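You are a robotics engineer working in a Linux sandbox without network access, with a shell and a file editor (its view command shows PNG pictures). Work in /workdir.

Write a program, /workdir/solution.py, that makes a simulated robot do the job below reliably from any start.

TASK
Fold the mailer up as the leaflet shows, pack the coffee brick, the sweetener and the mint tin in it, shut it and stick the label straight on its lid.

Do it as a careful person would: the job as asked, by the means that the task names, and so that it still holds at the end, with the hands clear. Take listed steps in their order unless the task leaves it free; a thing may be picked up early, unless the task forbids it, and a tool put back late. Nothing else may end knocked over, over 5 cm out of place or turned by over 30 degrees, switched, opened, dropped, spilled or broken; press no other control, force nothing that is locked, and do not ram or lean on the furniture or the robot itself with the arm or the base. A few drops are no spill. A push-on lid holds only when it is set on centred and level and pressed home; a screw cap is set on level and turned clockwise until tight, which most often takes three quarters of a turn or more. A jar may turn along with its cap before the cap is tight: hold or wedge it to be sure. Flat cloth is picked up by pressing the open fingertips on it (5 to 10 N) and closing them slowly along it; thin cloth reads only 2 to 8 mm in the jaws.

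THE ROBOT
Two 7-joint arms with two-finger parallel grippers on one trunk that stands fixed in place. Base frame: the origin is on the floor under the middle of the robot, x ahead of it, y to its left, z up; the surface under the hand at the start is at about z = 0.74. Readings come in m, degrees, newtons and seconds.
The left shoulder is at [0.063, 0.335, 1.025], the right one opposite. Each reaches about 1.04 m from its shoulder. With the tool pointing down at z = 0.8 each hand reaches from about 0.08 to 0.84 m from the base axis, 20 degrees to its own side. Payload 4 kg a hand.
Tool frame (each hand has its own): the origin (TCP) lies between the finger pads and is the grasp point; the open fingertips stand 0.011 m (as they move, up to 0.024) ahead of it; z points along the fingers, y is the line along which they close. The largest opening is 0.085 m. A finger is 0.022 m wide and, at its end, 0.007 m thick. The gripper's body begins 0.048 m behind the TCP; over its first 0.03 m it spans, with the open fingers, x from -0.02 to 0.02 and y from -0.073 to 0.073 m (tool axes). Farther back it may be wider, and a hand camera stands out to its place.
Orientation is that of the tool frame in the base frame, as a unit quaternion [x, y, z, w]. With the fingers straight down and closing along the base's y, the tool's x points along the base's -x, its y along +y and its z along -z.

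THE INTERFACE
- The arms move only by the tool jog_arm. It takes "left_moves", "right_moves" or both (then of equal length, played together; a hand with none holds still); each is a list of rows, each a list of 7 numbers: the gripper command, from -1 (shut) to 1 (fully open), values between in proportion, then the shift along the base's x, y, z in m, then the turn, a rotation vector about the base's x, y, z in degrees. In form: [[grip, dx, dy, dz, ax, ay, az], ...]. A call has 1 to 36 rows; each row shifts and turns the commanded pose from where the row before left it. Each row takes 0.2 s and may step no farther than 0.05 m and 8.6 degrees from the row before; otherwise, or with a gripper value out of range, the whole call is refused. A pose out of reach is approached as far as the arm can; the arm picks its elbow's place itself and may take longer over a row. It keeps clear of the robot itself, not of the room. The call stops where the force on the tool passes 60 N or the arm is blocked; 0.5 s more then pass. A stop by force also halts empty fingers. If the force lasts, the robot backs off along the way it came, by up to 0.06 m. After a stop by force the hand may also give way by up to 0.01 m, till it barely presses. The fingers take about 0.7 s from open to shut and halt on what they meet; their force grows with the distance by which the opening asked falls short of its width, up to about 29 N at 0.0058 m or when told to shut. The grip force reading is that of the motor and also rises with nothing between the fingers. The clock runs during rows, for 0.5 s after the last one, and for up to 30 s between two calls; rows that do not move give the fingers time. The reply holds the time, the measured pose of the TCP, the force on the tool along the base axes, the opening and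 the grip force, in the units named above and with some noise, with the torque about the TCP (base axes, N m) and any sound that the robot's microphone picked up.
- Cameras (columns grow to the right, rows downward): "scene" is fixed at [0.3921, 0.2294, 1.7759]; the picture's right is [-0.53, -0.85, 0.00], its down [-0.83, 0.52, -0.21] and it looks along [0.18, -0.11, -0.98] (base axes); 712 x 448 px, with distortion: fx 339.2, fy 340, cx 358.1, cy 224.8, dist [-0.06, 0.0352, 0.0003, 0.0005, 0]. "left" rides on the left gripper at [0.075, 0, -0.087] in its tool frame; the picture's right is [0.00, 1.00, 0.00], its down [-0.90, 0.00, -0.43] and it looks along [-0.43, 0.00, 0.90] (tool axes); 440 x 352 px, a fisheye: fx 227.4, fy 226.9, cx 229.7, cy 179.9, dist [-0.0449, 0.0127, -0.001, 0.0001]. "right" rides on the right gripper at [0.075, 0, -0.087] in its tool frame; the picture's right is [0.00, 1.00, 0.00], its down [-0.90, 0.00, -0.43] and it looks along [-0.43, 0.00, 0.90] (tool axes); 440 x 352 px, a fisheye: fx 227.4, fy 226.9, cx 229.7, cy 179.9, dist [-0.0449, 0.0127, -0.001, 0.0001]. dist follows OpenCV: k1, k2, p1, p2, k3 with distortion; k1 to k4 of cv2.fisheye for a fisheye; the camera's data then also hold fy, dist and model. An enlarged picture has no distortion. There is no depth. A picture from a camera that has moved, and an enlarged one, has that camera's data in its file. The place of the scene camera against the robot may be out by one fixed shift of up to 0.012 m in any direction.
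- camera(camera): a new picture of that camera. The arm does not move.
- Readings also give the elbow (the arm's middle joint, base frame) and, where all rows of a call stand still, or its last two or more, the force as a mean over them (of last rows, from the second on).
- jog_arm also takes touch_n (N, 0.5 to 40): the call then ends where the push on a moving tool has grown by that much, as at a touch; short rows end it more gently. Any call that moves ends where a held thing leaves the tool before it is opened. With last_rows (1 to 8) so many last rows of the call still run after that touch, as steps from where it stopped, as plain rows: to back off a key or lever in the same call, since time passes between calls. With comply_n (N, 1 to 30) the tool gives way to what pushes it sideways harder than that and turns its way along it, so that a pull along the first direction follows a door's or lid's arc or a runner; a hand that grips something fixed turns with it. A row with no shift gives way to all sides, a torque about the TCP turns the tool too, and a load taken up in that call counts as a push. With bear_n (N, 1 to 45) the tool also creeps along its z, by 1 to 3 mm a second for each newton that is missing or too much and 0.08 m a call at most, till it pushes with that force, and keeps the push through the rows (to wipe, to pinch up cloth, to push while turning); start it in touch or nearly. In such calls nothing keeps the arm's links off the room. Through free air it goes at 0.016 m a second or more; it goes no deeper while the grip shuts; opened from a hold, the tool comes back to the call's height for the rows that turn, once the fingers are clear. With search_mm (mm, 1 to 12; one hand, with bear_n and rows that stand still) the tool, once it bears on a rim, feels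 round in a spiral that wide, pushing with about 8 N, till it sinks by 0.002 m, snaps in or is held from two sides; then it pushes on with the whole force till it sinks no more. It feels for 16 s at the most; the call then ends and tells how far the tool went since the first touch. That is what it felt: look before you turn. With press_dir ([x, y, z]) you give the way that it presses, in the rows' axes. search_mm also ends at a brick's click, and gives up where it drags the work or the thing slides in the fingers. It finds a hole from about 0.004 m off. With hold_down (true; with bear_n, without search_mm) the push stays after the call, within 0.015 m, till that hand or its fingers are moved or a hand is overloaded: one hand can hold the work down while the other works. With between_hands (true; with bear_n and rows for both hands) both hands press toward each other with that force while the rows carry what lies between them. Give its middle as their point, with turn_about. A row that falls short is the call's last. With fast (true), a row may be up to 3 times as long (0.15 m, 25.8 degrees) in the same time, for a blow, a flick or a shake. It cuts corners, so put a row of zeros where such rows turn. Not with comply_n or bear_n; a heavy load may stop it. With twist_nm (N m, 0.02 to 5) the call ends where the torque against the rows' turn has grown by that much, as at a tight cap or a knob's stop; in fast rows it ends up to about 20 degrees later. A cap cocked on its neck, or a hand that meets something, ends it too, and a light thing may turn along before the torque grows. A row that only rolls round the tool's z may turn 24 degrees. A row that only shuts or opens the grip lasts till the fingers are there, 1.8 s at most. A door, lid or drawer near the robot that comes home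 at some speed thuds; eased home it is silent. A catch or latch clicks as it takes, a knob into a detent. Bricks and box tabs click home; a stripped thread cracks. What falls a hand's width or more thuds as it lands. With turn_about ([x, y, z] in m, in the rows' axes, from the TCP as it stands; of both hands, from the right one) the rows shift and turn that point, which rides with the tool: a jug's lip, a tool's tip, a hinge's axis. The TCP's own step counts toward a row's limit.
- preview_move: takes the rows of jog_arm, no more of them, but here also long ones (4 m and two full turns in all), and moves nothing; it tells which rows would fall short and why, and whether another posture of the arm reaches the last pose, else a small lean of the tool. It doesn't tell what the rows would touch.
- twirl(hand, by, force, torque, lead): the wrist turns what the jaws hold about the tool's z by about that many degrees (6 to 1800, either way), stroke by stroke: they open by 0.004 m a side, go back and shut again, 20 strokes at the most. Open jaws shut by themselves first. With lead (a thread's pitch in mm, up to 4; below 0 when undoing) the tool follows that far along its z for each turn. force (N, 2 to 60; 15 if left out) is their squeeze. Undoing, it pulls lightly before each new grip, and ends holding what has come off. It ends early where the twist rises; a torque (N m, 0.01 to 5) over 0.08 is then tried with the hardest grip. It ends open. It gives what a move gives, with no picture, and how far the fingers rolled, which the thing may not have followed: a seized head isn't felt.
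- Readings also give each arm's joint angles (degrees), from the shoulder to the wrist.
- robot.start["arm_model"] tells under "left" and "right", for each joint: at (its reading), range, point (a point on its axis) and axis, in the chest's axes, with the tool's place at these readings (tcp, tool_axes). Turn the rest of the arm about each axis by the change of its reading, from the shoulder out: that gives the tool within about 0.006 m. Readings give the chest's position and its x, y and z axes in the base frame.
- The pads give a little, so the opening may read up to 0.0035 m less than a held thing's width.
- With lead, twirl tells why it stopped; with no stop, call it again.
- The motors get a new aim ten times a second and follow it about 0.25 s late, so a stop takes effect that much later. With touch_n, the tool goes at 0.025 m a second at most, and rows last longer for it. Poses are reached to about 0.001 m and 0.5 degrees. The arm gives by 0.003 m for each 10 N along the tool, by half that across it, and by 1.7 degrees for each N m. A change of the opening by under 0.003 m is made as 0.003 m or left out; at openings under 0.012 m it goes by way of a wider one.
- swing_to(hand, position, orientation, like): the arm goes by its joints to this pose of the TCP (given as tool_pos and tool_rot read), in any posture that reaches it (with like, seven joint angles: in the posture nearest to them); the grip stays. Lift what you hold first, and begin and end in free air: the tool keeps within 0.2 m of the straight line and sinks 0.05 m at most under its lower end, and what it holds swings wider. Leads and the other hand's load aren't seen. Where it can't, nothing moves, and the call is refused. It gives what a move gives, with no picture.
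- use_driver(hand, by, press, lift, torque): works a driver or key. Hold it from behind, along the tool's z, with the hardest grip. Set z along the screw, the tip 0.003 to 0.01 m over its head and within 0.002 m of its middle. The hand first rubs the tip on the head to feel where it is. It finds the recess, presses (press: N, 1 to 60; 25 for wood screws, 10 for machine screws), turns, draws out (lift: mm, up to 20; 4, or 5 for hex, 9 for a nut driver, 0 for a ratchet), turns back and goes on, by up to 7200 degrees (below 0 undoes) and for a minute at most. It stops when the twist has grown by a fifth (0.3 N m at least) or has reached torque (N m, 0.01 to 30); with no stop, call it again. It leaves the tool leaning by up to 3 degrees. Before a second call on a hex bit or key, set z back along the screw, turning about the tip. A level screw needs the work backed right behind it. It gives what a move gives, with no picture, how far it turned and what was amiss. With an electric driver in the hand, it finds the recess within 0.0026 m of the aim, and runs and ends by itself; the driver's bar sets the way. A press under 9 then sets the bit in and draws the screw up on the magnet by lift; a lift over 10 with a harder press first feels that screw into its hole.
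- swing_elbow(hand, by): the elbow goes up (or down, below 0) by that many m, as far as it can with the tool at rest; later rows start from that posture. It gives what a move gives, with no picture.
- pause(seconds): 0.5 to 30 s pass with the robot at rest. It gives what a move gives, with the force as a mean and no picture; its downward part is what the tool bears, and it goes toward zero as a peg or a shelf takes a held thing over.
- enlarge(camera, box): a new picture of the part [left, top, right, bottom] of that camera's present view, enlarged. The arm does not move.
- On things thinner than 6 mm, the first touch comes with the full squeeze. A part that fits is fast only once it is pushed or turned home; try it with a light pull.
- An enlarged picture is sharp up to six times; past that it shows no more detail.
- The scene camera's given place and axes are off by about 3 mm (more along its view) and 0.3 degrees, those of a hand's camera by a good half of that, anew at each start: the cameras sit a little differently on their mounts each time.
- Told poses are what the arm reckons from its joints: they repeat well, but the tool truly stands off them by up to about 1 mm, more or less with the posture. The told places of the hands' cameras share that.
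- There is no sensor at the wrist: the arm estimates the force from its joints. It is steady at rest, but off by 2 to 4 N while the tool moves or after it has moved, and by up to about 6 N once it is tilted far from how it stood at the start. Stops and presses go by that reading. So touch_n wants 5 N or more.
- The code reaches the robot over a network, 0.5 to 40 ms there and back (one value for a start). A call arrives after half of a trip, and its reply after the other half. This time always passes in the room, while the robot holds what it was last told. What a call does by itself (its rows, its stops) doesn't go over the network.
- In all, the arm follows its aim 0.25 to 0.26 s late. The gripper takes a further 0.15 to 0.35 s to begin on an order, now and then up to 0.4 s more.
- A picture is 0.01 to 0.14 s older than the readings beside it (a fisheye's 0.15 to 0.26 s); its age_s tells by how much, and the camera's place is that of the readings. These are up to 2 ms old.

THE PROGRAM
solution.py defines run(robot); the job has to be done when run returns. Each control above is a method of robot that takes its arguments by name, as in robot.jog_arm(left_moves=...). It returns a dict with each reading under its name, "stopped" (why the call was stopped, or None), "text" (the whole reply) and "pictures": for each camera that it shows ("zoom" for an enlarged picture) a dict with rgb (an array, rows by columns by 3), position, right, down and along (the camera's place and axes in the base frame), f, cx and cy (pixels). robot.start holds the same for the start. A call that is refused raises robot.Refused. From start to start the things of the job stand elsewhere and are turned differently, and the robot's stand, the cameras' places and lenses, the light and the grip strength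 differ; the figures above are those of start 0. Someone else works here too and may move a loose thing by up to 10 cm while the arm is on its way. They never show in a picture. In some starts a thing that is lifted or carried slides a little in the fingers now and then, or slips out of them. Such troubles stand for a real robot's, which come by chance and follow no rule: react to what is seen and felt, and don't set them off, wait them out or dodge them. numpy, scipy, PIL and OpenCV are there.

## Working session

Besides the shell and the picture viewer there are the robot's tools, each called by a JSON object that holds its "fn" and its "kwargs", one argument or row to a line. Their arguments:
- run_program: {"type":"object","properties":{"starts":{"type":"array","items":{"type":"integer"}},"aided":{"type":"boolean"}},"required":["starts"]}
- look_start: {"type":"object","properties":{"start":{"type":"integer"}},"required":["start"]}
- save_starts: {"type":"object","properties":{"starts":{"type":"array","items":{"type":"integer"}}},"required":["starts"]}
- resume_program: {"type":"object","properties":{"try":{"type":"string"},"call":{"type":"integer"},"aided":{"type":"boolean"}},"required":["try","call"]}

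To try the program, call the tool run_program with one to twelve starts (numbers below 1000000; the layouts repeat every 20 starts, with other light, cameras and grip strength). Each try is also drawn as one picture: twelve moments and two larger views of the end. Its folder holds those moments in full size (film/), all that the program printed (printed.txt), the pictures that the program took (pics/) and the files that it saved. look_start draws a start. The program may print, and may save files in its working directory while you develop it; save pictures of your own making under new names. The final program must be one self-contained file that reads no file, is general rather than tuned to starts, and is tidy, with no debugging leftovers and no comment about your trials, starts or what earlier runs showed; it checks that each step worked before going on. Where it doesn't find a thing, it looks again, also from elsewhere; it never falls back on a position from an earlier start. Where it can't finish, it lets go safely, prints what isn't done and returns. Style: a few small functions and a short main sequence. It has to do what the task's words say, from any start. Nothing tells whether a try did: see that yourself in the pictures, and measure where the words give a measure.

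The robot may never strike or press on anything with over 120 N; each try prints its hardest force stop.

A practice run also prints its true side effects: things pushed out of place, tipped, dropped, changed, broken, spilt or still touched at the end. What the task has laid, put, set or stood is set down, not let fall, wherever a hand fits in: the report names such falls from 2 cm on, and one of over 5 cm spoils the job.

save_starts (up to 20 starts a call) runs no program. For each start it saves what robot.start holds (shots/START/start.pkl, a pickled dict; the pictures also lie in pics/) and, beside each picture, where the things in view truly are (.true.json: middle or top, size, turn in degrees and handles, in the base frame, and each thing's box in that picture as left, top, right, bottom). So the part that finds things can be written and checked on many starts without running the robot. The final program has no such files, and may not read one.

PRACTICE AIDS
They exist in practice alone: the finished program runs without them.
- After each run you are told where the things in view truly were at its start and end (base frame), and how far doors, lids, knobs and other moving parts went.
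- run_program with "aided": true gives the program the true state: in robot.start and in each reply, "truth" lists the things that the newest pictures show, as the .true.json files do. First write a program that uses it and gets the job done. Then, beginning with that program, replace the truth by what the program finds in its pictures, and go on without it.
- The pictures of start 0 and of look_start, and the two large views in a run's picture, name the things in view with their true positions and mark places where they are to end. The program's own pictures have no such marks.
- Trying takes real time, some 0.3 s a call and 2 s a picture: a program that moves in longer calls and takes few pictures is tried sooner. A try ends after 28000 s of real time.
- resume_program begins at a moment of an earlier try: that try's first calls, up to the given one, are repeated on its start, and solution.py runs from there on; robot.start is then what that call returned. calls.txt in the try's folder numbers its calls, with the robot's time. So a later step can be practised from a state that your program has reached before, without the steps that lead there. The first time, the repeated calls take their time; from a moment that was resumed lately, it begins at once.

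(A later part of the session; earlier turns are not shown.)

{"fn": "run_program", "kwargs": {
  "starts": [10],
  "aided": true
}}

```text
start 10: the program crashed; ended at 2 s after 5 calls; force stops 0; side effects: none; picture: runs/002_start10/film.png
truly, at the start (base frame, m): mailer middle [0.392, -0.036, 0.741], turned -110.0 degrees; coffee brick middle [0.385, 0.29, 0.751], turned 59.0 degrees; mailer inside top [0.396, -0.037, 0.743], turned -110.0 degrees; sweetener middle [0.285, 0.239, 0.75], turned -110.0 degrees; mint tin middle [0.595, 0.134, 0.75], turned -101.0 degrees; label middle [0.574, -0.349, 0.815], turned -76.0 degrees; mailer right lid wing middle [0.54, -0.217, 0.741], turned to 0.0 degrees (shut 90.0, open 0.0); mailer right back ear middle [0.44, -0.192, 0.741], turned to 0.0 degrees (shut 90.0, open 0.0); label feeder middle [0.608, -0.34, 0.777], turned -76.0 degrees; mailer lid middle [0.58, -0.106, 0.741], turned to -0.0 degrees (shut 90.0, open 0.0); mailer back wall middle [0.487, -0.071, 0.741], turned to -0.0 degrees (shut 90.0, open 0.0); mailer left inner wall middle [0.466, 0.164, 0.741], turned to 0.0 degrees (shut 90.0, open 0.0); mailer left wall top middle [0.453, 0.129, 0.741], turned to 0.0 degrees (shut 90.0, open 0.0); mailer right outer wall middle [0.344, -0.165, 0.741], turned to 0.0 degrees (shut 90.0, open 0.0); mailer left outer wall middle [0.44, 0.094, 0.741], turned to 0.0 degrees (shut 90.0, open 0.0); mailer right wall top middle [0.331, -0.201, 0.741], turned to 0.0 degrees (shut 90.0, open 0.0)
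truly, at the end (base frame, m): mailer middle [0.392, -0.036, 0.741], turned -110.0 degrees; coffee brick middle [0.385, 0.29, 0.751], turned 59.0 degrees; mailer inside top [0.396, -0.037, 0.743], turned -110.0 degrees; sweetener middle [0.285, 0.239, 0.75], turned -110.0 degrees; mint tin middle [0.595, 0.134, 0.75], turned -101.0 degrees; label middle [0.574, -0.349, 0.815], turned -76.0 degrees; mailer right lid wing middle [0.54, -0.217, 0.741], turned to 0.0 degrees (shut 90.0, open 0.0); mailer right back ear middle [0.44, -0.192, 0.741], turned to 0.0 degrees (shut 90.0, open 0.0); label feeder middle [0.608, -0.34, 0.777], turned -76.0 degrees; mailer lid middle [0.58, -0.106, 0.741], turned to -0.0 degrees (shut 90.0, open 0.0); mailer back wall middle [0.487, -0.071, 0.741], turned to -0.0 degrees (shut 90.0, open 0.0); mailer left inner wall middle [0.466, 0.164, 0.741], turned to 0.0 degrees (shut 90.0, open 0.0); mailer left wall top middle [0.453, 0.129, 0.741], turned to 0.0 degrees (shut 90.0, open 0.0); mailer right outer wall middle [0.344, -0.165, 0.741], turned to 0.0 degrees (shut 90.0, open 0.0); mailer left outer wall middle [0.44, 0.094, 0.741], turned to 0.0 degrees (shut 90.0, open 0.0); mailer right wall top middle [0.331, -0.201, 0.741], turned to 0.0 degrees (shut 90.0, open 0.0)
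truly, parts that move: mailer right lid wing turns from 90 (shut) to 0 (open) degrees: 0 at the start, 0 to 0 on the way, 0 at the end; mailer right back ear turns from 90 (shut) to 0 (open) degrees: 0 at the start, 0 to 0 on the way, 0 at the end; mailer lid turns from 90 (shut) to 0 (open) degrees: -0 at the start, -0 to -0 on the way, -0 at the end; mailer back wall turns from 90 (shut) to 0 (open) degrees: -0 at the start, -0 to -0 on the way, -0 at the end; mailer left inner wall turns from 90 (shut) to 0 (open) degrees: 0 at the start, 0 to 0 on the way, 0 at the end; mailer left wall top turns from 90 (shut) to 0 (open) degrees: 0 at the start, 0 to 0 on the way, 0 at the end; mailer right outer wall turns from 90 (shut) to 0 (open) degrees: 0 at the start, 0 to 0 on the way, 0 at the end; mailer left outer wall turns from 90 (shut) to 0 (open) degrees: 0 at the start, 0 to 0 on the way, 0 at the end
': [0.94, -0.35, 0.0], 'pivot': [0.455, 0.132, 0.741], 'now': 0.0, 'shut_open': [90.0, 0.0]}, {'name': 'mailer left wall top', 'centre': [0.453, 0.129, 0.741], 'moves': 'turns', 'axis': [0.94, -0.35, 0.0], 'pivot': [0.452, 0.126, 0.741], 'now': 0.0, 'shut_open': [90.0, 0.0]}, {'name': 'mailer right outer wall', 'centre': [0.344, -0.165, 0.741], 'moves': 'turns', 'axis': [-0.94, 0.35, 0.0], 'pivot': [0.356, -0.133, 0.741], 'now': 0.0, 'shut_open': [90.0, 0.0]}, {'name': 'mailer left outer wall', 'centre': [0.44, 0.094, 0.741], 'moves': 'turns', 'axis': [0.94, -0.35, 0.0], 'pivot': [0.428, 0.061, 0.741], 'now': 0.0, 'shut_open': [90.0, 0.0]}, {'name': 'mailer right wall top', 'centre': [0.331, -0.201, 0.741], 'moves': 'turns', 'axis': [-0.94, 0.35, 0.0], 'pivot': [0.332, -0.197, 0.741], 'now': 0.0, 'shut_open': [90.0, 0.0]}]
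l1 (449, 712, 3) {'position': array([ 0.2215, -0.0457,  2.1448]), 'right': array([ 0.0611, -0.9981,  0.    ]), 'down': array([-0.9806, -0.06  , -0.1868]), 'along': array([ 0.1865,  0.0114, -0.9824]), 'f': 4105.7, 'cx': 360.8, 'cy': 1627.4, 'age_s': 0.104}
l2 (449, 712, 3) {'position': array([ 0.2215, -0.0457,  2.1448]), 'right': array([ 0.0611, -0.9981,  0.    ]), 'down': array([-0.9806, -0.06  , -0.1868]), 'along': array([ 0.1865,  0.0114, -0.9824]), 'f': 3270.7, 'cx': -129.0, 'cy': 1343.8, 'age_s': 0.082}
l3 (449, 712, 3) {'position': array([ 0.2215, -0.0457,  2.1448]), 'right': array([ 0.0611, -0.9981,  0.    ]), 'down': array([-0.9806, -0.06  , -0.1868]), 'along': array([ 0.1865,  0.0114, -0.9824]), 'f': 4133.7, 'cx': 360.5, 'cy': 1261.8, 'age_s': 0.097}
l4 (449, 712, 3) {'position': array([ 0.2215, -0.0457,  2.1448]), 'right': array([ 0.0611, -0.9981,  0.    ]), 'down': array([-0.9806, -0.06  , -0.1868]), 'along': array([ 0.1865,  0.0114, -0.9824]), 'f': 3281.9, 'cx': -128.9, 'cy': 1049.5, 'age_s': 0.095}
Traceback (most recent call last):
  File "solution.py", line 12, in run
    r=robot.jog_arm(left_moves=[[1,0,0.04,0.01,0,0,0]]*5,right_moves=[[1,0,-0.05,0.01,0,0,0]]*5)
Refused: row 1 steps farther than a row can; nothing moved
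```

```bash
cd /workdir && ls -R runs | head -40; cat runs/002_start10/calls.txt; cd runs/002_start10; python3 -c "
from PIL import Image
W=Image.new('RGB',(1424,898))
for j,n in enumerate(['l1','l2','l3','l4']): W.paste(Image.open(n+'.png'),((j%2)*712,(j//2)*449))
W.save('/tmp/a.png')"
```

```text
runs:
002_start10

runs/002_start10:
calls.txt
film
film.png
l1.png
l2.png
l3.png
l4.png
pics
printed.txt
solution.py

runs/002_start10/film:
00_0s.png
01_0s.png
02_0s.png
03_0s.png
04_0s.png
05_0s.png
06_2s.png
07_2s.png
08_2s.png
09_2s.png
10_2s.png
11_2s.png

runs/002_start10/pics:
000_left.json
000_left.png
000_right.json
000_right.png
000_scene.json
000_scene.png
001_zoom.json
001_zoom.png
002_zoom.json
002_zoom.png
1 0.1 s enlarge
2 0.4 s enlarge
3 0.8 s enlarge
4 1.2 s enlarge
```

View /tmp/a.png

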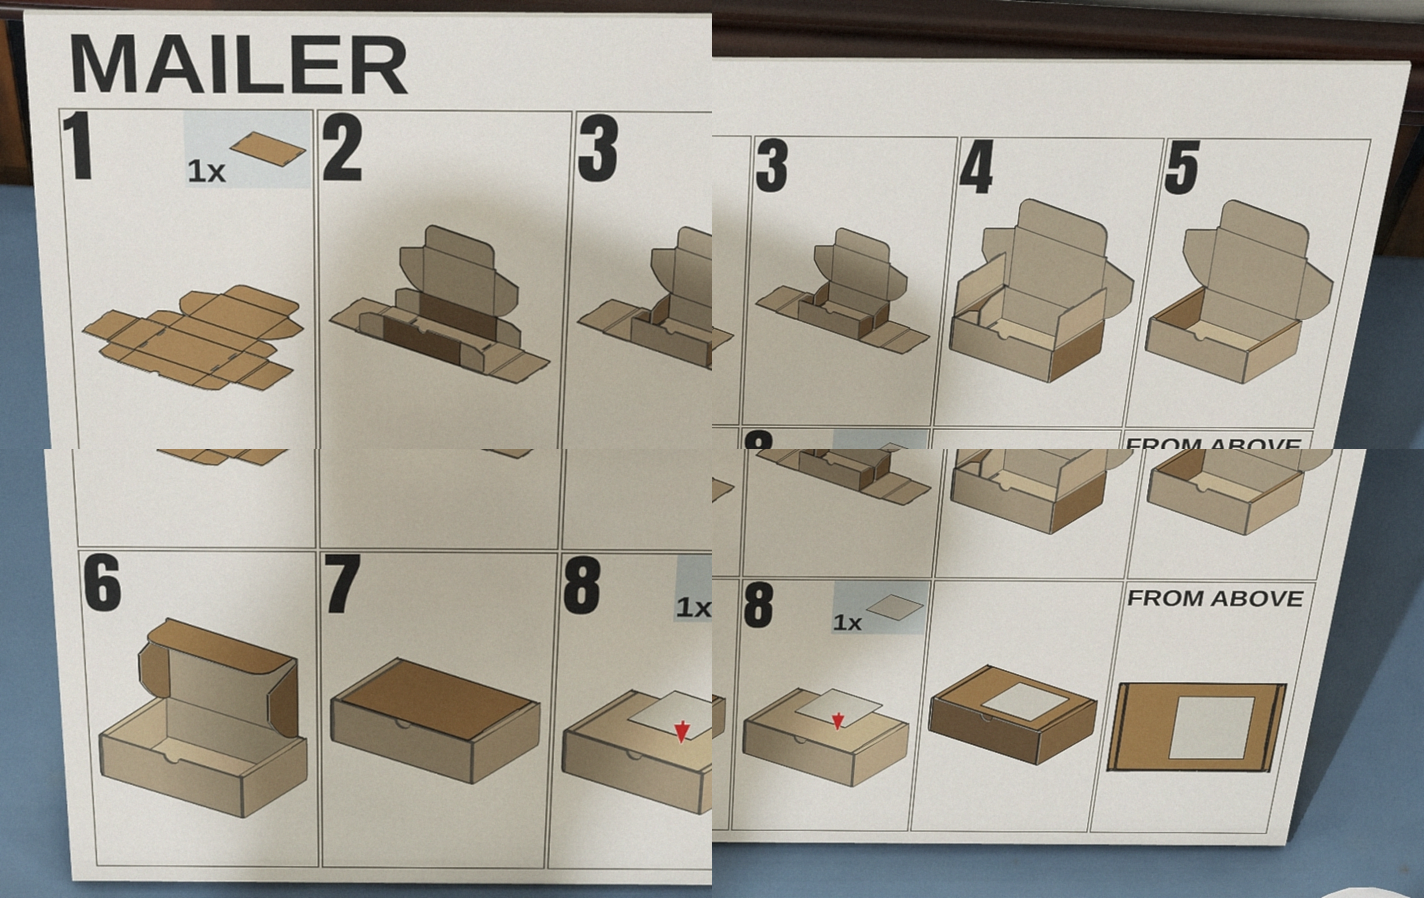

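```bash
cd /workdir && cat > solution.py <<'EOF'
import numpy as np, pickle
from PIL import Image
def run(robot):
    P={}
    def z(box,name,cam="scene"):
        r=robot.enlarge(camera=cam,box=box)
        p=r["pictures"]["zoom"]
        P[name]=p
        Image.fromarray(p["rgb"]).save(name+".png")
    def cam(c,name):
        r=robot.camera(camera=c)
        P[name]=r["pictures"][c]
        Image.fromarray(P[name]["rgb"]).save(name+".png")
        return r
    r=robot.jog_arm(left_moves=[[1,0,0.04,0.01,0,0,0]]*6,right_moves=[[1,0,-0.045,0.01,0,0,0]]*6)
    print(r["text"]); print(list(r["pictures"]))
    r=cam("scene","s")
    for t in r["truth"] if isinstance(r["truth"],list) else r["truth"]["things"]: print(t)
    z([250,120,480,340],"m1")
    z([250,220,370,340],"m2")
    z([350,220,470,340],"m3")
    z([330,125,460,240],"m4")
    z([460,150,540,230],"lab")
    z([420,70,480,115],"above")
    z([390,70,450,115],"fin")
    z([400,20,480,70],"l45")
    z([335,20,415,70],"l23")
    z([320,65,400,115],"l67")
    pickle.dump(P,open("P.pkl","wb"))
EOF
```

```text
(no output)
```

{"fn": "run_program", "kwargs": {
  "starts": [10],
  "aided": true
}}

```text
start 10: the program ran to its end; ended at 6 s after 12 calls; force stops 0; side effects: none; picture: runs/003_start10/film.png
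truly, at the start (base frame, m): mailer middle [0.392, -0.036, 0.741], turned -110.0 degrees; coffee brick middle [0.385, 0.29, 0.751], turned 59.0 degrees; mailer inside top [0.396, -0.037, 0.743], turned -110.0 degrees; sweetener middle [0.285, 0.239, 0.75], turned -110.0 degrees; mint tin middle [0.595, 0.134, 0.75], turned -101.0 degrees; label middle [0.574, -0.349, 0.815], turned -76.0 degrees; mailer right lid wing middle [0.54, -0.217, 0.741], turned to 0.0 degrees (shut 90.0, open 0.0); mailer right back ear middle [0.44, -0.192, 0.741], turned to 0.0 degrees (shut 90.0, open 0.0); label feeder middle [0.608, -0.34, 0.777], turned -76.0 degrees; mailer lid middle [0.58, -0.106, 0.741], turned to -0.0 degrees (shut 90.0, open 0.0); mailer back wall middle [0.487, -0.071, 0.741], turned to -0.0 degrees (shut 90.0, open 0.0); mailer left inner wall middle [0.466, 0.164, 0.741], turned to 0.0 degrees (shut 90.0, open 0.0); mailer left wall top middle [0.453, 0.129, 0.741], turned to 0.0 degrees (shut 90.0, open 0.0); mailer right outer wall middle [0.344, -0.165, 0.741], turned to 0.0 degrees (shut 90.0, open 0.0); mailer left outer wall middle [0.44, 0.094, 0.741], turned to 0.0 degrees (shut 90.0, open 0.0); mailer right wall top middle [0.331, -0.201, 0.741], turned to 0.0 degrees (shut 90.0, open 0.0)
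truly, at the end (base frame, m): mailer middle [0.392, -0.036, 0.741], turned -110.0 degrees; coffee brick middle [0.385, 0.29, 0.751], turned 59.0 degrees; mailer inside top [0.396, -0.037, 0.743], turned -110.0 degrees; sweetener middle [0.285, 0.239, 0.75], turned -110.0 degrees; mint tin middle [0.595, 0.134, 0.75], turned -101.0 degrees; label middle [0.574, -0.349, 0.815], turned -76.0 degrees; green coffee capsule middle [0.43, -0.52, 0.762], turned -23.0 degrees; purple coffee capsule middle [0.43, -0.605, 0.762], turned 4.0 degrees; pod tier middle [0.56, -0.55, 0.755], turned -90.0 degrees; purple coffee capsule middle [0.345, -0.52, 0.762], turned -90.0 degrees; label feeder middle [0.608, -0.34, 0.777], turned -76.0 degrees; green coffee capsule middle [0.345, -0.605, 0.762], turned 71.0 degrees; pod tower base middle [0.495, -0.725, 0.799], turned -90.0 degrees; spacer sleeve middle [0.355, -0.69, 0.756], turned -90.0 degrees; mill crank middle [0.555, 0.623, 0.758], turned -90.0 degrees; mailer right lid wing middle [0.54, -0.217, 0.741], turned to 0.0 degrees (shut 90.0, open 0.0)
truly, parts that move: mailer right lid wing turns from 90 (shut) to 0 (open) degrees: 0 at the start, 0 to 0 on the way, 0 at the end; mailer right back ear turns from 90 (shut) to 0 (open) degrees: 0 at the start, 0 to 0 on the way, 0 at the end; mailer lid turns from 90 (shut) to 0 (open) degrees: -0 at the start, -0 to -0 on the way, -0 at the end; mailer back wall turns from 90 (shut) to 0 (open) degrees: -0 at the start, -0 to -0 on the way, -0 at the end; mailer left inner wall turns from 90 (shut) to 0 (open) degrees: 0 at the start, 0 to 0 on the way, 0 at the end; mailer left wall top turns from 90 (shut) to 0 (open) degrees: 0 at the start, 0 to 0 on the way, 0 at the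 end; mailer right outer wall turns from 90 (shut) to 0 (open) degrees: 0 at the start, 0 to 0 on the way, 0 at the end; mailer left outer wall turns from 90 (shut) to 0 (open) degrees: 0 at the start, 0 to 0 on the way, 0 at the end
, -360.0]
right joints allow a turn about the tool's z of: [360.0, -20.0]
chest position: [-0.0001, -0.0001, 1.0249]
chest axes: [[1.0, 0.0, 0.0], [0.0, 1.0, 0.0], [0.0, 0.0, 1.0]]
[]
{'name': 'mailer', 'centre': [0.392, -0.036, 0.741], 'size': [0.206, 0.133, 0.003], 'yaw': -110.0, 'tilt': 0, 'foot_top_z': [0.74, 0.743]}
{'name': 'coffee brick', 'centre': [0.385, 0.29, 0.751], 'size': [0.082, 0.048, 0.023], 'yaw': 59.0, 'tilt': 0, 'foot_top_z': [0.74, 0.763]}
{'name': 'mailer inside', 'top': [0.396, -0.037, 0.743], 'size': [0.162, 0.106], 'yaw': -110.0}
{'name': 'sweetener', 'centre': [0.285, 0.239, 0.75], 'size': [0.076, 0.046, 0.021], 'yaw': -110.0, 'tilt': 0, 'foot_top_z': [0.74, 0.761]}
{'name': 'mint tin', 'centre': [0.595, 0.134, 0.75], 'size': [0.051, 0.051, 0.021], 'yaw': -101.0, 'tilt': 0, 'foot_top_z': [0.74, 0.761]}
{'name': 'label', 'centre': [0.574, -0.349, 0.815], 'size': [0.095, 0.095, 0.0], 'yaw': -76.0, 'tilt': 0, 'foot_top_z': [0.814, 0.816]}
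{'name': 'green coffee capsule', 'centre': [0.43, -0.52, 0.762], 'size': [0.05, 0.05, 0.045], 'yaw': -23.0, 'tilt': 0, 'foot_top_z': [0.74, 0.785]}
{'name': 'purple coffee capsule', 'centre': [0.43, -0.605, 0.762], 'size': [0.05, 0.05, 0.045], 'yaw': 4.0, 'tilt': 0, 'foot_top_z': [0.74, 0.785]}
{'name': 'pod tier', 'centre': [0.56, -0.55, 0.755], 'size': [0.121, 0.121, 0.03], 'yaw': -90.0, 'tilt': 0, 'foot_top_z': [0.74, 0.77]}
{'name': 'purple coffee capsule', 'centre': [0.345, -0.52, 0.762], 'size': [0.05, 0.05, 0.045], 'yaw': -90.0, 'tilt': 0, 'foot_top_z': [0.74, 0.785]}
{'name': 'label feeder', 'centre': [0.608, -0.34, 0.777], 'size': [0.12, 0.118, 0.075], 'yaw': -76.0, 'tilt': 0, 'foot_top_z': [0.74, 0.815]}
{'name': 'green coffee capsule', 'centre': [0.345, -0.605, 0.762], 'size': [0.05, 0.05, 0.045], 'yaw': 71.0, 'tilt': 0, 'foot_top_z': [0.74, 0.785]}
{'name': 'pod tower base', 'centre': [0.495, -0.725, 0.799], 'size': [0.116, 0.116, 0.117], 'yaw': -90.0, 'tilt': 0, 'foot_top_z': [0.74, 0.857]}
{'name': 'spacer sleeve', 'centre': [0.355, -0.69, 0.756], 'size': [0.022, 0.022, 0.032], 'yaw': -90.0, 'tilt': 0, 'foot_top_z': [0.74, 0.772]}
{'name': 'mill crank', 'centre': [0.555, 0.623, 0.758], 'size': [0.092, 0.024, 0.037], 'yaw': -90.0, 'tilt': 0, 'foot_top_z': [0.74, 0.777]}
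{'name': 'mailer right lid wing', 'centre': [0.54, -0.217, 0.741], 'handles': [[0.544, -0.246, 0.741]], 'moves': 'turns', 'axis': [-0.94, 0.35, 0.0], 'pivot': [0.546, -0.191, 0.741], 'now': 0.0, 'shut_open': [90.0, 0.0]}
```

```bash
cd /workdir && cat > mont.py <<'EOF'
import sys
from PIL import Image, ImageDraw
import os
def mont(files,out,cols=2,w=712,label=True):
    ims=[Image.open(f).convert('RGB') for f in files]
    ims=[im.resize((w,int(im.size[1]*w/im.size[0])),Image.LANCZOS) for im in ims]
    h=max(im.size[1] for im in ims)
    W=Image.new('RGB',(w*cols,h*((len(ims)+cols-1)//cols)))
    for j,im in enumerate(ims):
        if label:
            d=ImageDraw.Draw(im); t=os.path.basename(files[j])[:-4]
            d.rectangle([0,0,7*len(t),12],fill=(0,0,0)); d.text((2,0),t,fill=(255,255,0))
        W.paste(im,((j%cols)*w,(j//cols)*h))
    W.save(out)
if __name__=='__main__':
    mont(sys.argv[3:],'/tmp/a.png',int(sys.argv[1]),int(sys.argv[2]))
EOF
cd runs/003_start10; head -30 printed.txt; python3 ../../mont.py 2 712 m1.png m2.png m3.png m4.png lab.png above.png; cp /tmp/a.png /tmp/b.png;  python3 ../../mont.py 2 712 l23.png l45.png l67.png fin.png
```

```text
clock: 2.2
left_tool_pos: [0.4281, 0.4079, 1.1176]
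left_tool_rot: [0.0, 1.0, -0.001, 0.001]
left_contact_force: [-1.5, 0.0, -0.3]
left_wrist_torque: [0.1, -0.28, -0.06]
left_opening: 0.0851
left_finger_force: 0.1
left_joint angles: [-59.2, 17.7, -64.8, 82.6, 15.9, 89.6, 175.4]
left_elbow: [0.115, 0.44, 1.4269]
right_tool_pos: [0.4977, -0.4882, 1.0815]
right_tool_rot: [0.0, 1.0, 0.002, 0.001]
right_contact_force: [1.3, -0.5, 0.3]
right_wrist_torque: [0.15, 0.21, -0.05]
right_opening: 0.0851
right_finger_force: 0.1
right_joint angles: [-55.9, 35.6, -69.3, 72.1, 32.8, 93.0, 172.8]
right_elbow: [0.1869, -0.5341, 1.371]
left joints allow a turn about the tool's z of: [40.0, -360.0]
right joints allow a turn about the tool's z of: [360.0, -20.0]
chest position: [-0.0001, -0.0001, 1.0249]
chest axes: [[1.0, 0.0, 0.0], [0.0, 1.0, 0.0], [0.0, 0.0, 1.0]]
[]
{'name': 'mailer', 'centre': [0.392, -0.036, 0.741], 'size': [0.206, 0.133, 0.003], 'yaw': -110.0, 'tilt': 0, 'foot_top_z': [0.74, 0.743]}
{'name': 'coffee brick', 'centre': [0.385, 0.29, 0.751], 'size': [0.082, 0.048, 0.023], 'yaw': 59.0, 'tilt': 0, 'foot_top_z': [0.74, 0.763]}
{'name': 'mailer inside', 'top': [0.396, -0.037, 0.743], 'size': [0.162, 0.106], 'yaw': -110.0}
{'name': 'sweetener', 'centre': [0.285, 0.239, 0.75], 'size': [0.076, 0.046, 0.021], 'yaw': -110.0, 'tilt': 0, 'foot_top_z': [0.74, 0.761]}
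{'name': 'mint tin', 'centre': [0.595, 0.134, 0.75], 'size': [0.051, 0.051, 0.021], 'yaw': -101.0, 'tilt': 0, 'foot_top_z': [0.74, 0.761]}
{'name': 'label', 'centre': [0.574, -0.349, 0.815], 'size': [0.095, 0.095, 0.0], 'yaw': -76.0, 'tilt': 0, 'foot_top_z': [0.814, 0.816]}
{'name': 'green coffee capsule', 'centre': [0.43, -0.52, 0.762], 'size': [0.05, 0.05, 0.045], 'yaw': -23.0, 'tilt': 0, 'foot_top_z': [0.74, 0.785]}
{'name': 'purple coffee capsule', 'centre': [0.43, -0.605, 0.762], 'size': [0.05, 0.05, 0.045], 'yaw': 4.0, 'tilt': 0, 'foot_top_z': [0.74, 0.785]}
```

View /tmp/b.png

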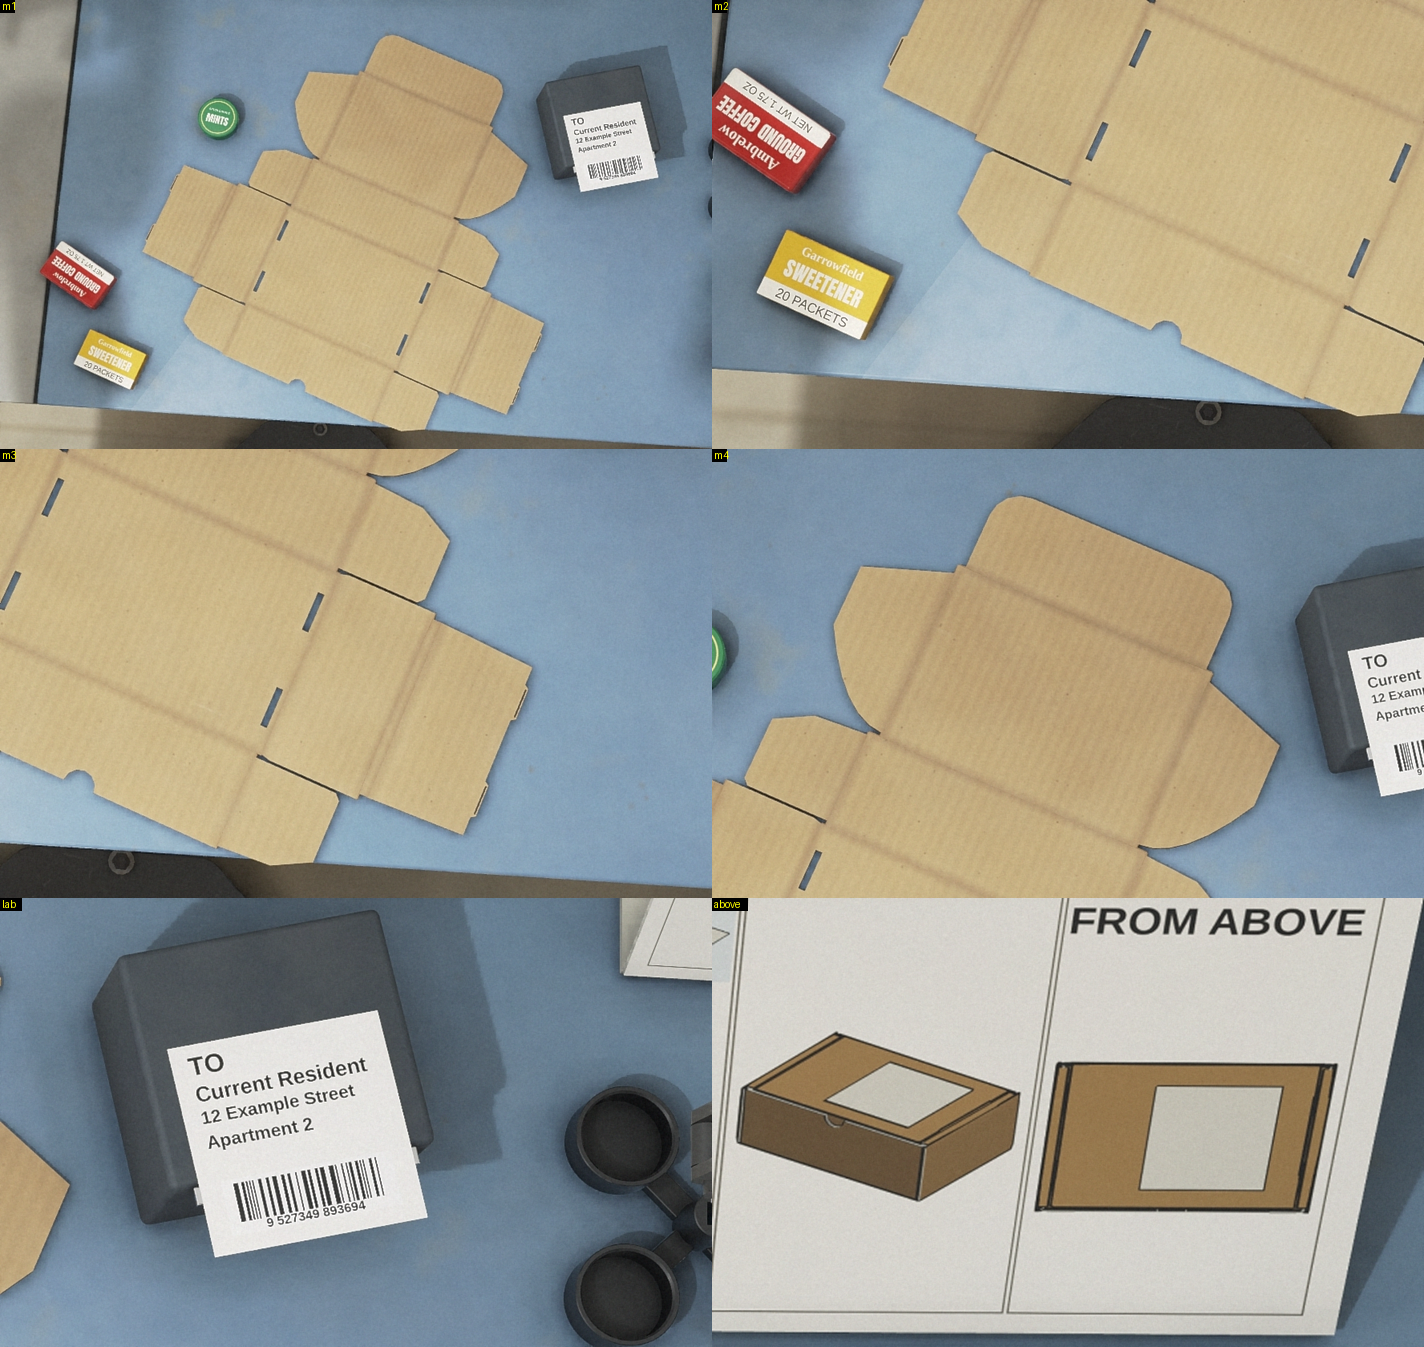

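View /tmp/a.png

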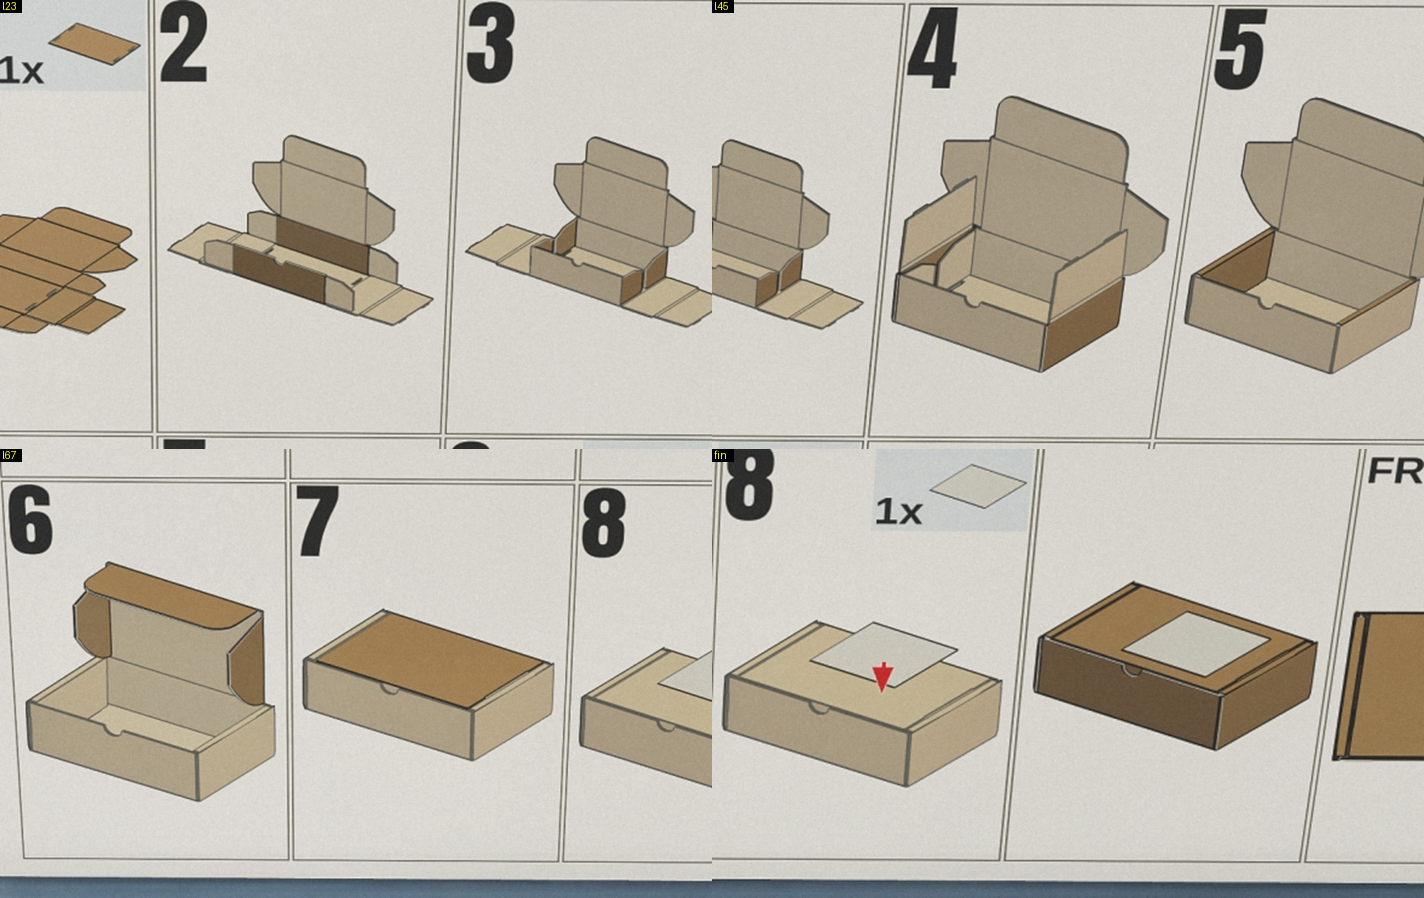

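```bash
cd /workdir && cat > viz.py <<'EOF'
import numpy as np, cv2
def project(p,P):
    P=np.asarray(P,float); d=P-np.asarray(p['position'])
    x,y,z=d@np.asarray(p['right']),d@np.asarray(p['down']),d@np.asarray(p['along'])
    k=p.get('dist'); fy=p.get('fy',p['f'])
    if p.get('model')=='fisheye':
        r=np.hypot(x,y)+1e-12; t=np.arctan2(r,z); td=t*(1+k[0]*t**2+k[1]*t**4+k[2]*t**6+k[3]*t**8)
        u,v=x/r*td,y/r*td
    else:
        u,v=x/z,y/z
        if k is not None:
            r2=u*u+v*v; s=1+k[0]*r2+k[1]*r2**2+k[4]*r2**3
            u,v=u*s+2*k[2]*u*v+k[3]*(r2+2*u*u),v*s+k[2]*(r2+2*v*v)+2*k[3]*u*v
    return np.stack([p['f']*u+p['cx'],fy*v+p['cy']],-1)
def rect(p,c,yaw,xr,yr,res,z):
    # image right = local +x, image up = local +y
    xs=np.arange(xr[0],xr[1],res); ys=np.arange(yr[1],yr[0],-res)
    X,Y=np.meshgrid(xs,ys); cs,sn=np.cos(np.radians(yaw)),np.sin(np.radians(yaw))
    W=np.stack([c[0]+cs*X-sn*Y,c[1]+sn*X+cs*Y,np.full_like(X,z)],-1)
    uv=project(p,W).astype(np.float32)
    return cv2.remap(p['rgb'],uv[...,0],uv[...,1],cv2.INTER_CUBIC)
EOF
python3 -c "
import pickle,numpy as np,cv2
from viz import *
from PIL import Image
P=pickle.load(open('runs/003_start10/P.pkl','rb'))
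res=0.0004
out=None
for n in ['m1','m2','m3','m4']:
    im=rect(P[n],[0.392,-0.036],-110.3,[-0.28,0.28],[-0.17,0.35],res,0.743)
    if out is None: out=im
    else:
        m=im.sum(2)>0; m=cv2.erode(m.astype(np.uint8),np.ones((9,9)))>0
        out[m]=im[m]
out=out.copy()
for x in np.arange(-0.28,0.28,0.02):
    u=int(round((x+0.28)/res)); cv2.line(out,(u,0),(u,12),(0,0,0),1); cv2.putText(out,'%d'%round(x*1000),(u-12,25),0,0.4,(0,0,0))
for y in np.arange(-0.16,0.35,0.02):
    v=int(round((0.35-y)/res)); cv2.line(out,(0,v),(12,v),(0,0,0),1); cv2.putText(out,'%d'%round(y*1000),(14,v+4),0,0.4,(0,0,0))
Image.fromarray(out).save('/tmp/a.png'); np.save('/tmp/rect.npy',out)
"
python3 - <<'EOF'
import json,numpy as np,collections
D=collections.defaultdict(list)
for i in range(20):
    T={}
    for c in ['scene','left','right']:
        for t in json.load(open(f'/workdir/shots/{i}/pics/000_{c}.true.json'))['things']: T[t['name']]=t
    m=T['mailer']; a=np.radians(m['yaw']); R=np.array([[np.cos(a),np.sin(a),0],[-np.sin(a),np.cos(a),0],[0,0,1]])
    for n,t in T.items():
        if 'pivot' in t:
            D[n].append(np.r_[R@(np.array(t['centre'])-m['centre']),R@(np.array(t['pivot'])-m['centre']),R@(np.array(t.get('handles',[m['centre']])[0])-m['centre']),R@t['axis']/1000])
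for n,v in sorted(D.items()): print(n,len(v),np.round(np.mean(v,0)*1000,1))
EOF
```

```text
mailer back wall 12 [ 0.000e+00  1.013e+02  0.000e+00 -1.000e-01  6.670e+01  0.000e+00
  0.000e+00  0.000e+00  0.000e+00  1.000e+00 -0.000e+00  0.000e+00]
mailer front wall 7 [ 2.000e-01 -1.008e+02  0.000e+00  1.000e-01 -6.640e+01  0.000e+00
  0.000e+00  0.000e+00  0.000e+00 -1.000e+00 -0.000e+00  0.000e+00]
mailer left back ear 10 [-130.3   99.6    0.  -100.1  101.6    0.  -154.6   95.7    0.    -0.
    1.     0. ]
mailer left front ear 9 [-130.   -99.8    0.  -100.  -101.7    0.  -154.5  -95.7    0.    -0.
    1.     0. ]
mailer left inner wall 18 [-2.131e+02 -2.000e-01  0.000e+00 -1.792e+02 -1.000e-01  0.000e+00
 -2.395e+02 -2.000e-01  0.000e+00 -0.000e+00  1.000e+00  0.000e+00]
mailer left lid wing 8 [-118.4  201.5    0.   -92.4  198.8    0.  -144.4  215.3    0.    -0.
    1.     0. ]
mailer left outer wall 12 [-1.381e+02 -1.000e-01  0.000e+00 -1.033e+02 -0.000e+00  0.000e+00
  0.000e+00  0.000e+00  0.000e+00 -0.000e+00  1.000e+00  0.000e+00]
mailer left wall top 16 [-1.759e+02  1.000e-01  0.000e+00 -1.723e+02  1.000e-01  0.000e+00
  0.000e+00  0.000e+00  0.000e+00  0.000e+00  1.000e+00  0.000e+00]
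mailer lid 10 [  0.3 200.5   0.    0.  135.4   0.    0.    0.    0.    1.   -0.    0. ]
mailer right back ear 14 [129.8  99.6   0.  100.  101.8   0.  154.4  95.7   0.    0.   -1.    0. ]
mailer right front ear 11 [ 130.4  -99.2    0.   100.2 -101.4    0.   154.7  -95.2    0.     0.
   -1.     0. ]
mailer right inner wall 16 [213.1   0.3   0.  179.2   0.3   0.  239.3   0.3   0.    0.   -1.    0. ]
mailer right lid wing 9 [118.6 201.3   0.   92.5 198.5   0.  144.4 214.8   0.   -0.   -1.    0. ]
mailer right outer wall 19 [ 1.380e+02  1.000e-01  0.000e+00  1.032e+02  0.000e+00  0.000e+00
  0.000e+00  0.000e+00  0.000e+00  0.000e+00 -1.000e+00  0.000e+00]
mailer right wall top 18 [ 1.758e+02  1.000e-01  0.000e+00  1.723e+02  1.000e-01  0.000e+00
  0.000e+00  0.000e+00  0.000e+00  0.000e+00 -1.000e+00  0.000e+00]
mailer tuck flap 4 [ 1.000e-01  2.963e+02  0.000e+00  2.000e-01  2.650e+02  0.000e+00
  2.000e-01  3.191e+02  0.000e+00  1.000e+00 -0.000e+00  0.000e+00]
```

View /tmp/a.png

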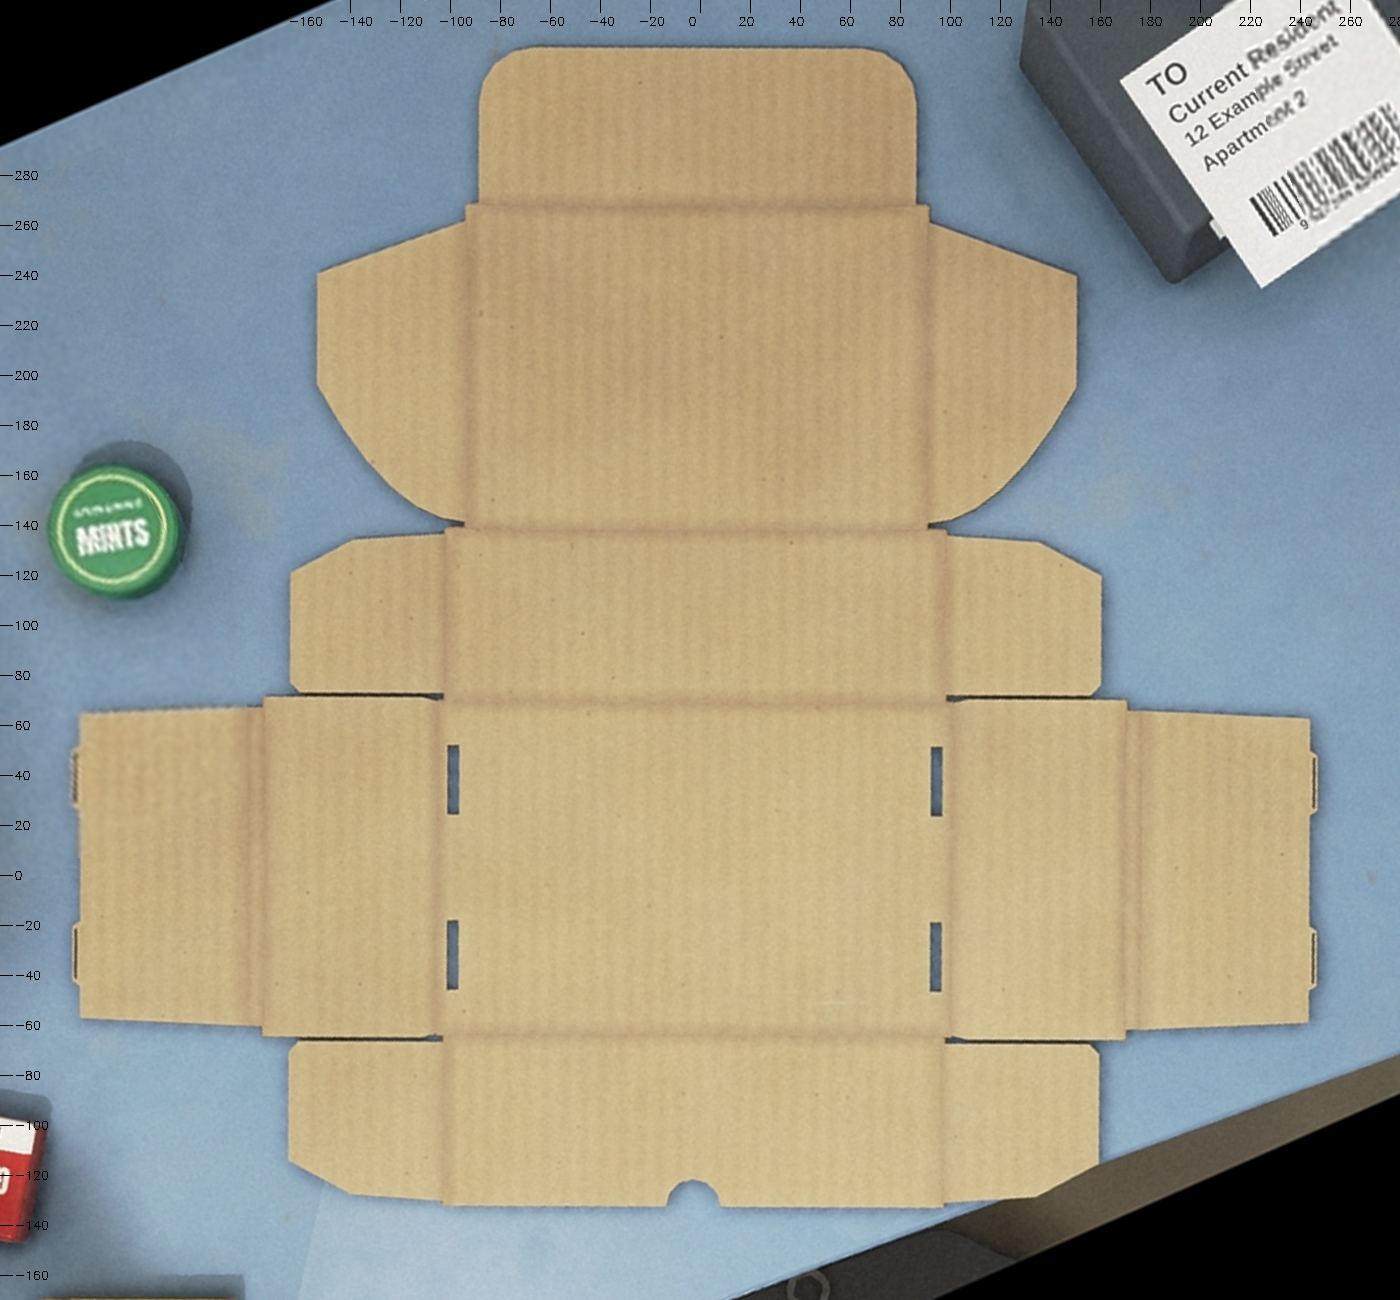

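View /workdir/runs/003_start10/film.png

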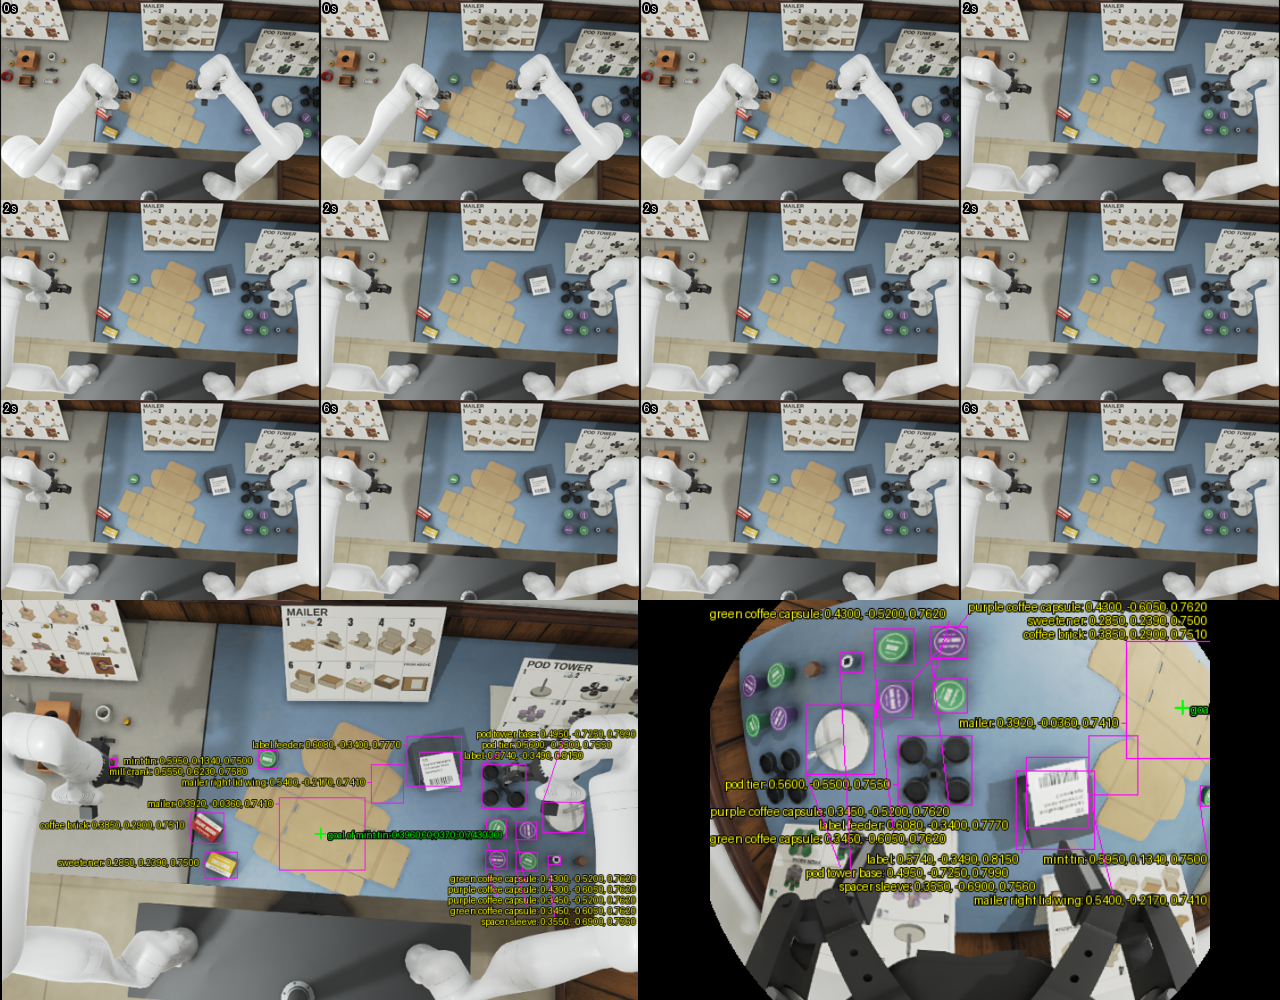

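```bash
cd /workdir && python3 -c "
from PIL import Image
print(Image.open('runs/003_start10/film/00_0s.png').size, Image.open('runs/003_start10/film.png').size)
import mujoco; print(mujoco.__version__)"; ls runs/003_start10/film
```

```text
(640, 400) (1280, 1000)
3.10.0
00_0s.png
01_0s.png
02_0s.png
03_2s.png
04_2s.png
05_2s.png
06_2s.png
07_2s.png
08_2s.png
09_6s.png
10_6s.png
11_6s.png
```

```bash
cd /workdir && python3 -c "
import pickle,numpy as np,cv2
from viz import *
from PIL import Image
ims=[]
for i in range(20):
    d=pickle.load(open(f'shots/{i}/start.pkl','rb'))
    res=0.0033
    im=rect(d['pictures']['scene'],[0,0],-90,[-0.6,0.65],[0.1,1.1],res,0.74).copy()
    for x in np.arange(0.2,1.1,0.2):
        v=int((1.1-x)/res); cv2.line(im,(0,v),(2000,v),(255,0,0),1)
    for y in np.arange(-0.4,0.6,0.2):
        u=int((y+0.6)/res); cv2.line(im,(u,0),(u,2000),(255,0,0) if abs(y)>0.01 else (0,0,0),1)
    cv2.putText(im,str(i),(5,20),0,0.7,(0,0,255),2)
    ims.append(im)
Image.fromarray(np.vstack([np.hstack(ims[k:k+4]) for k in range(0,20,4)])).save('/tmp/a.png')
"
```

```text
(no output)
```

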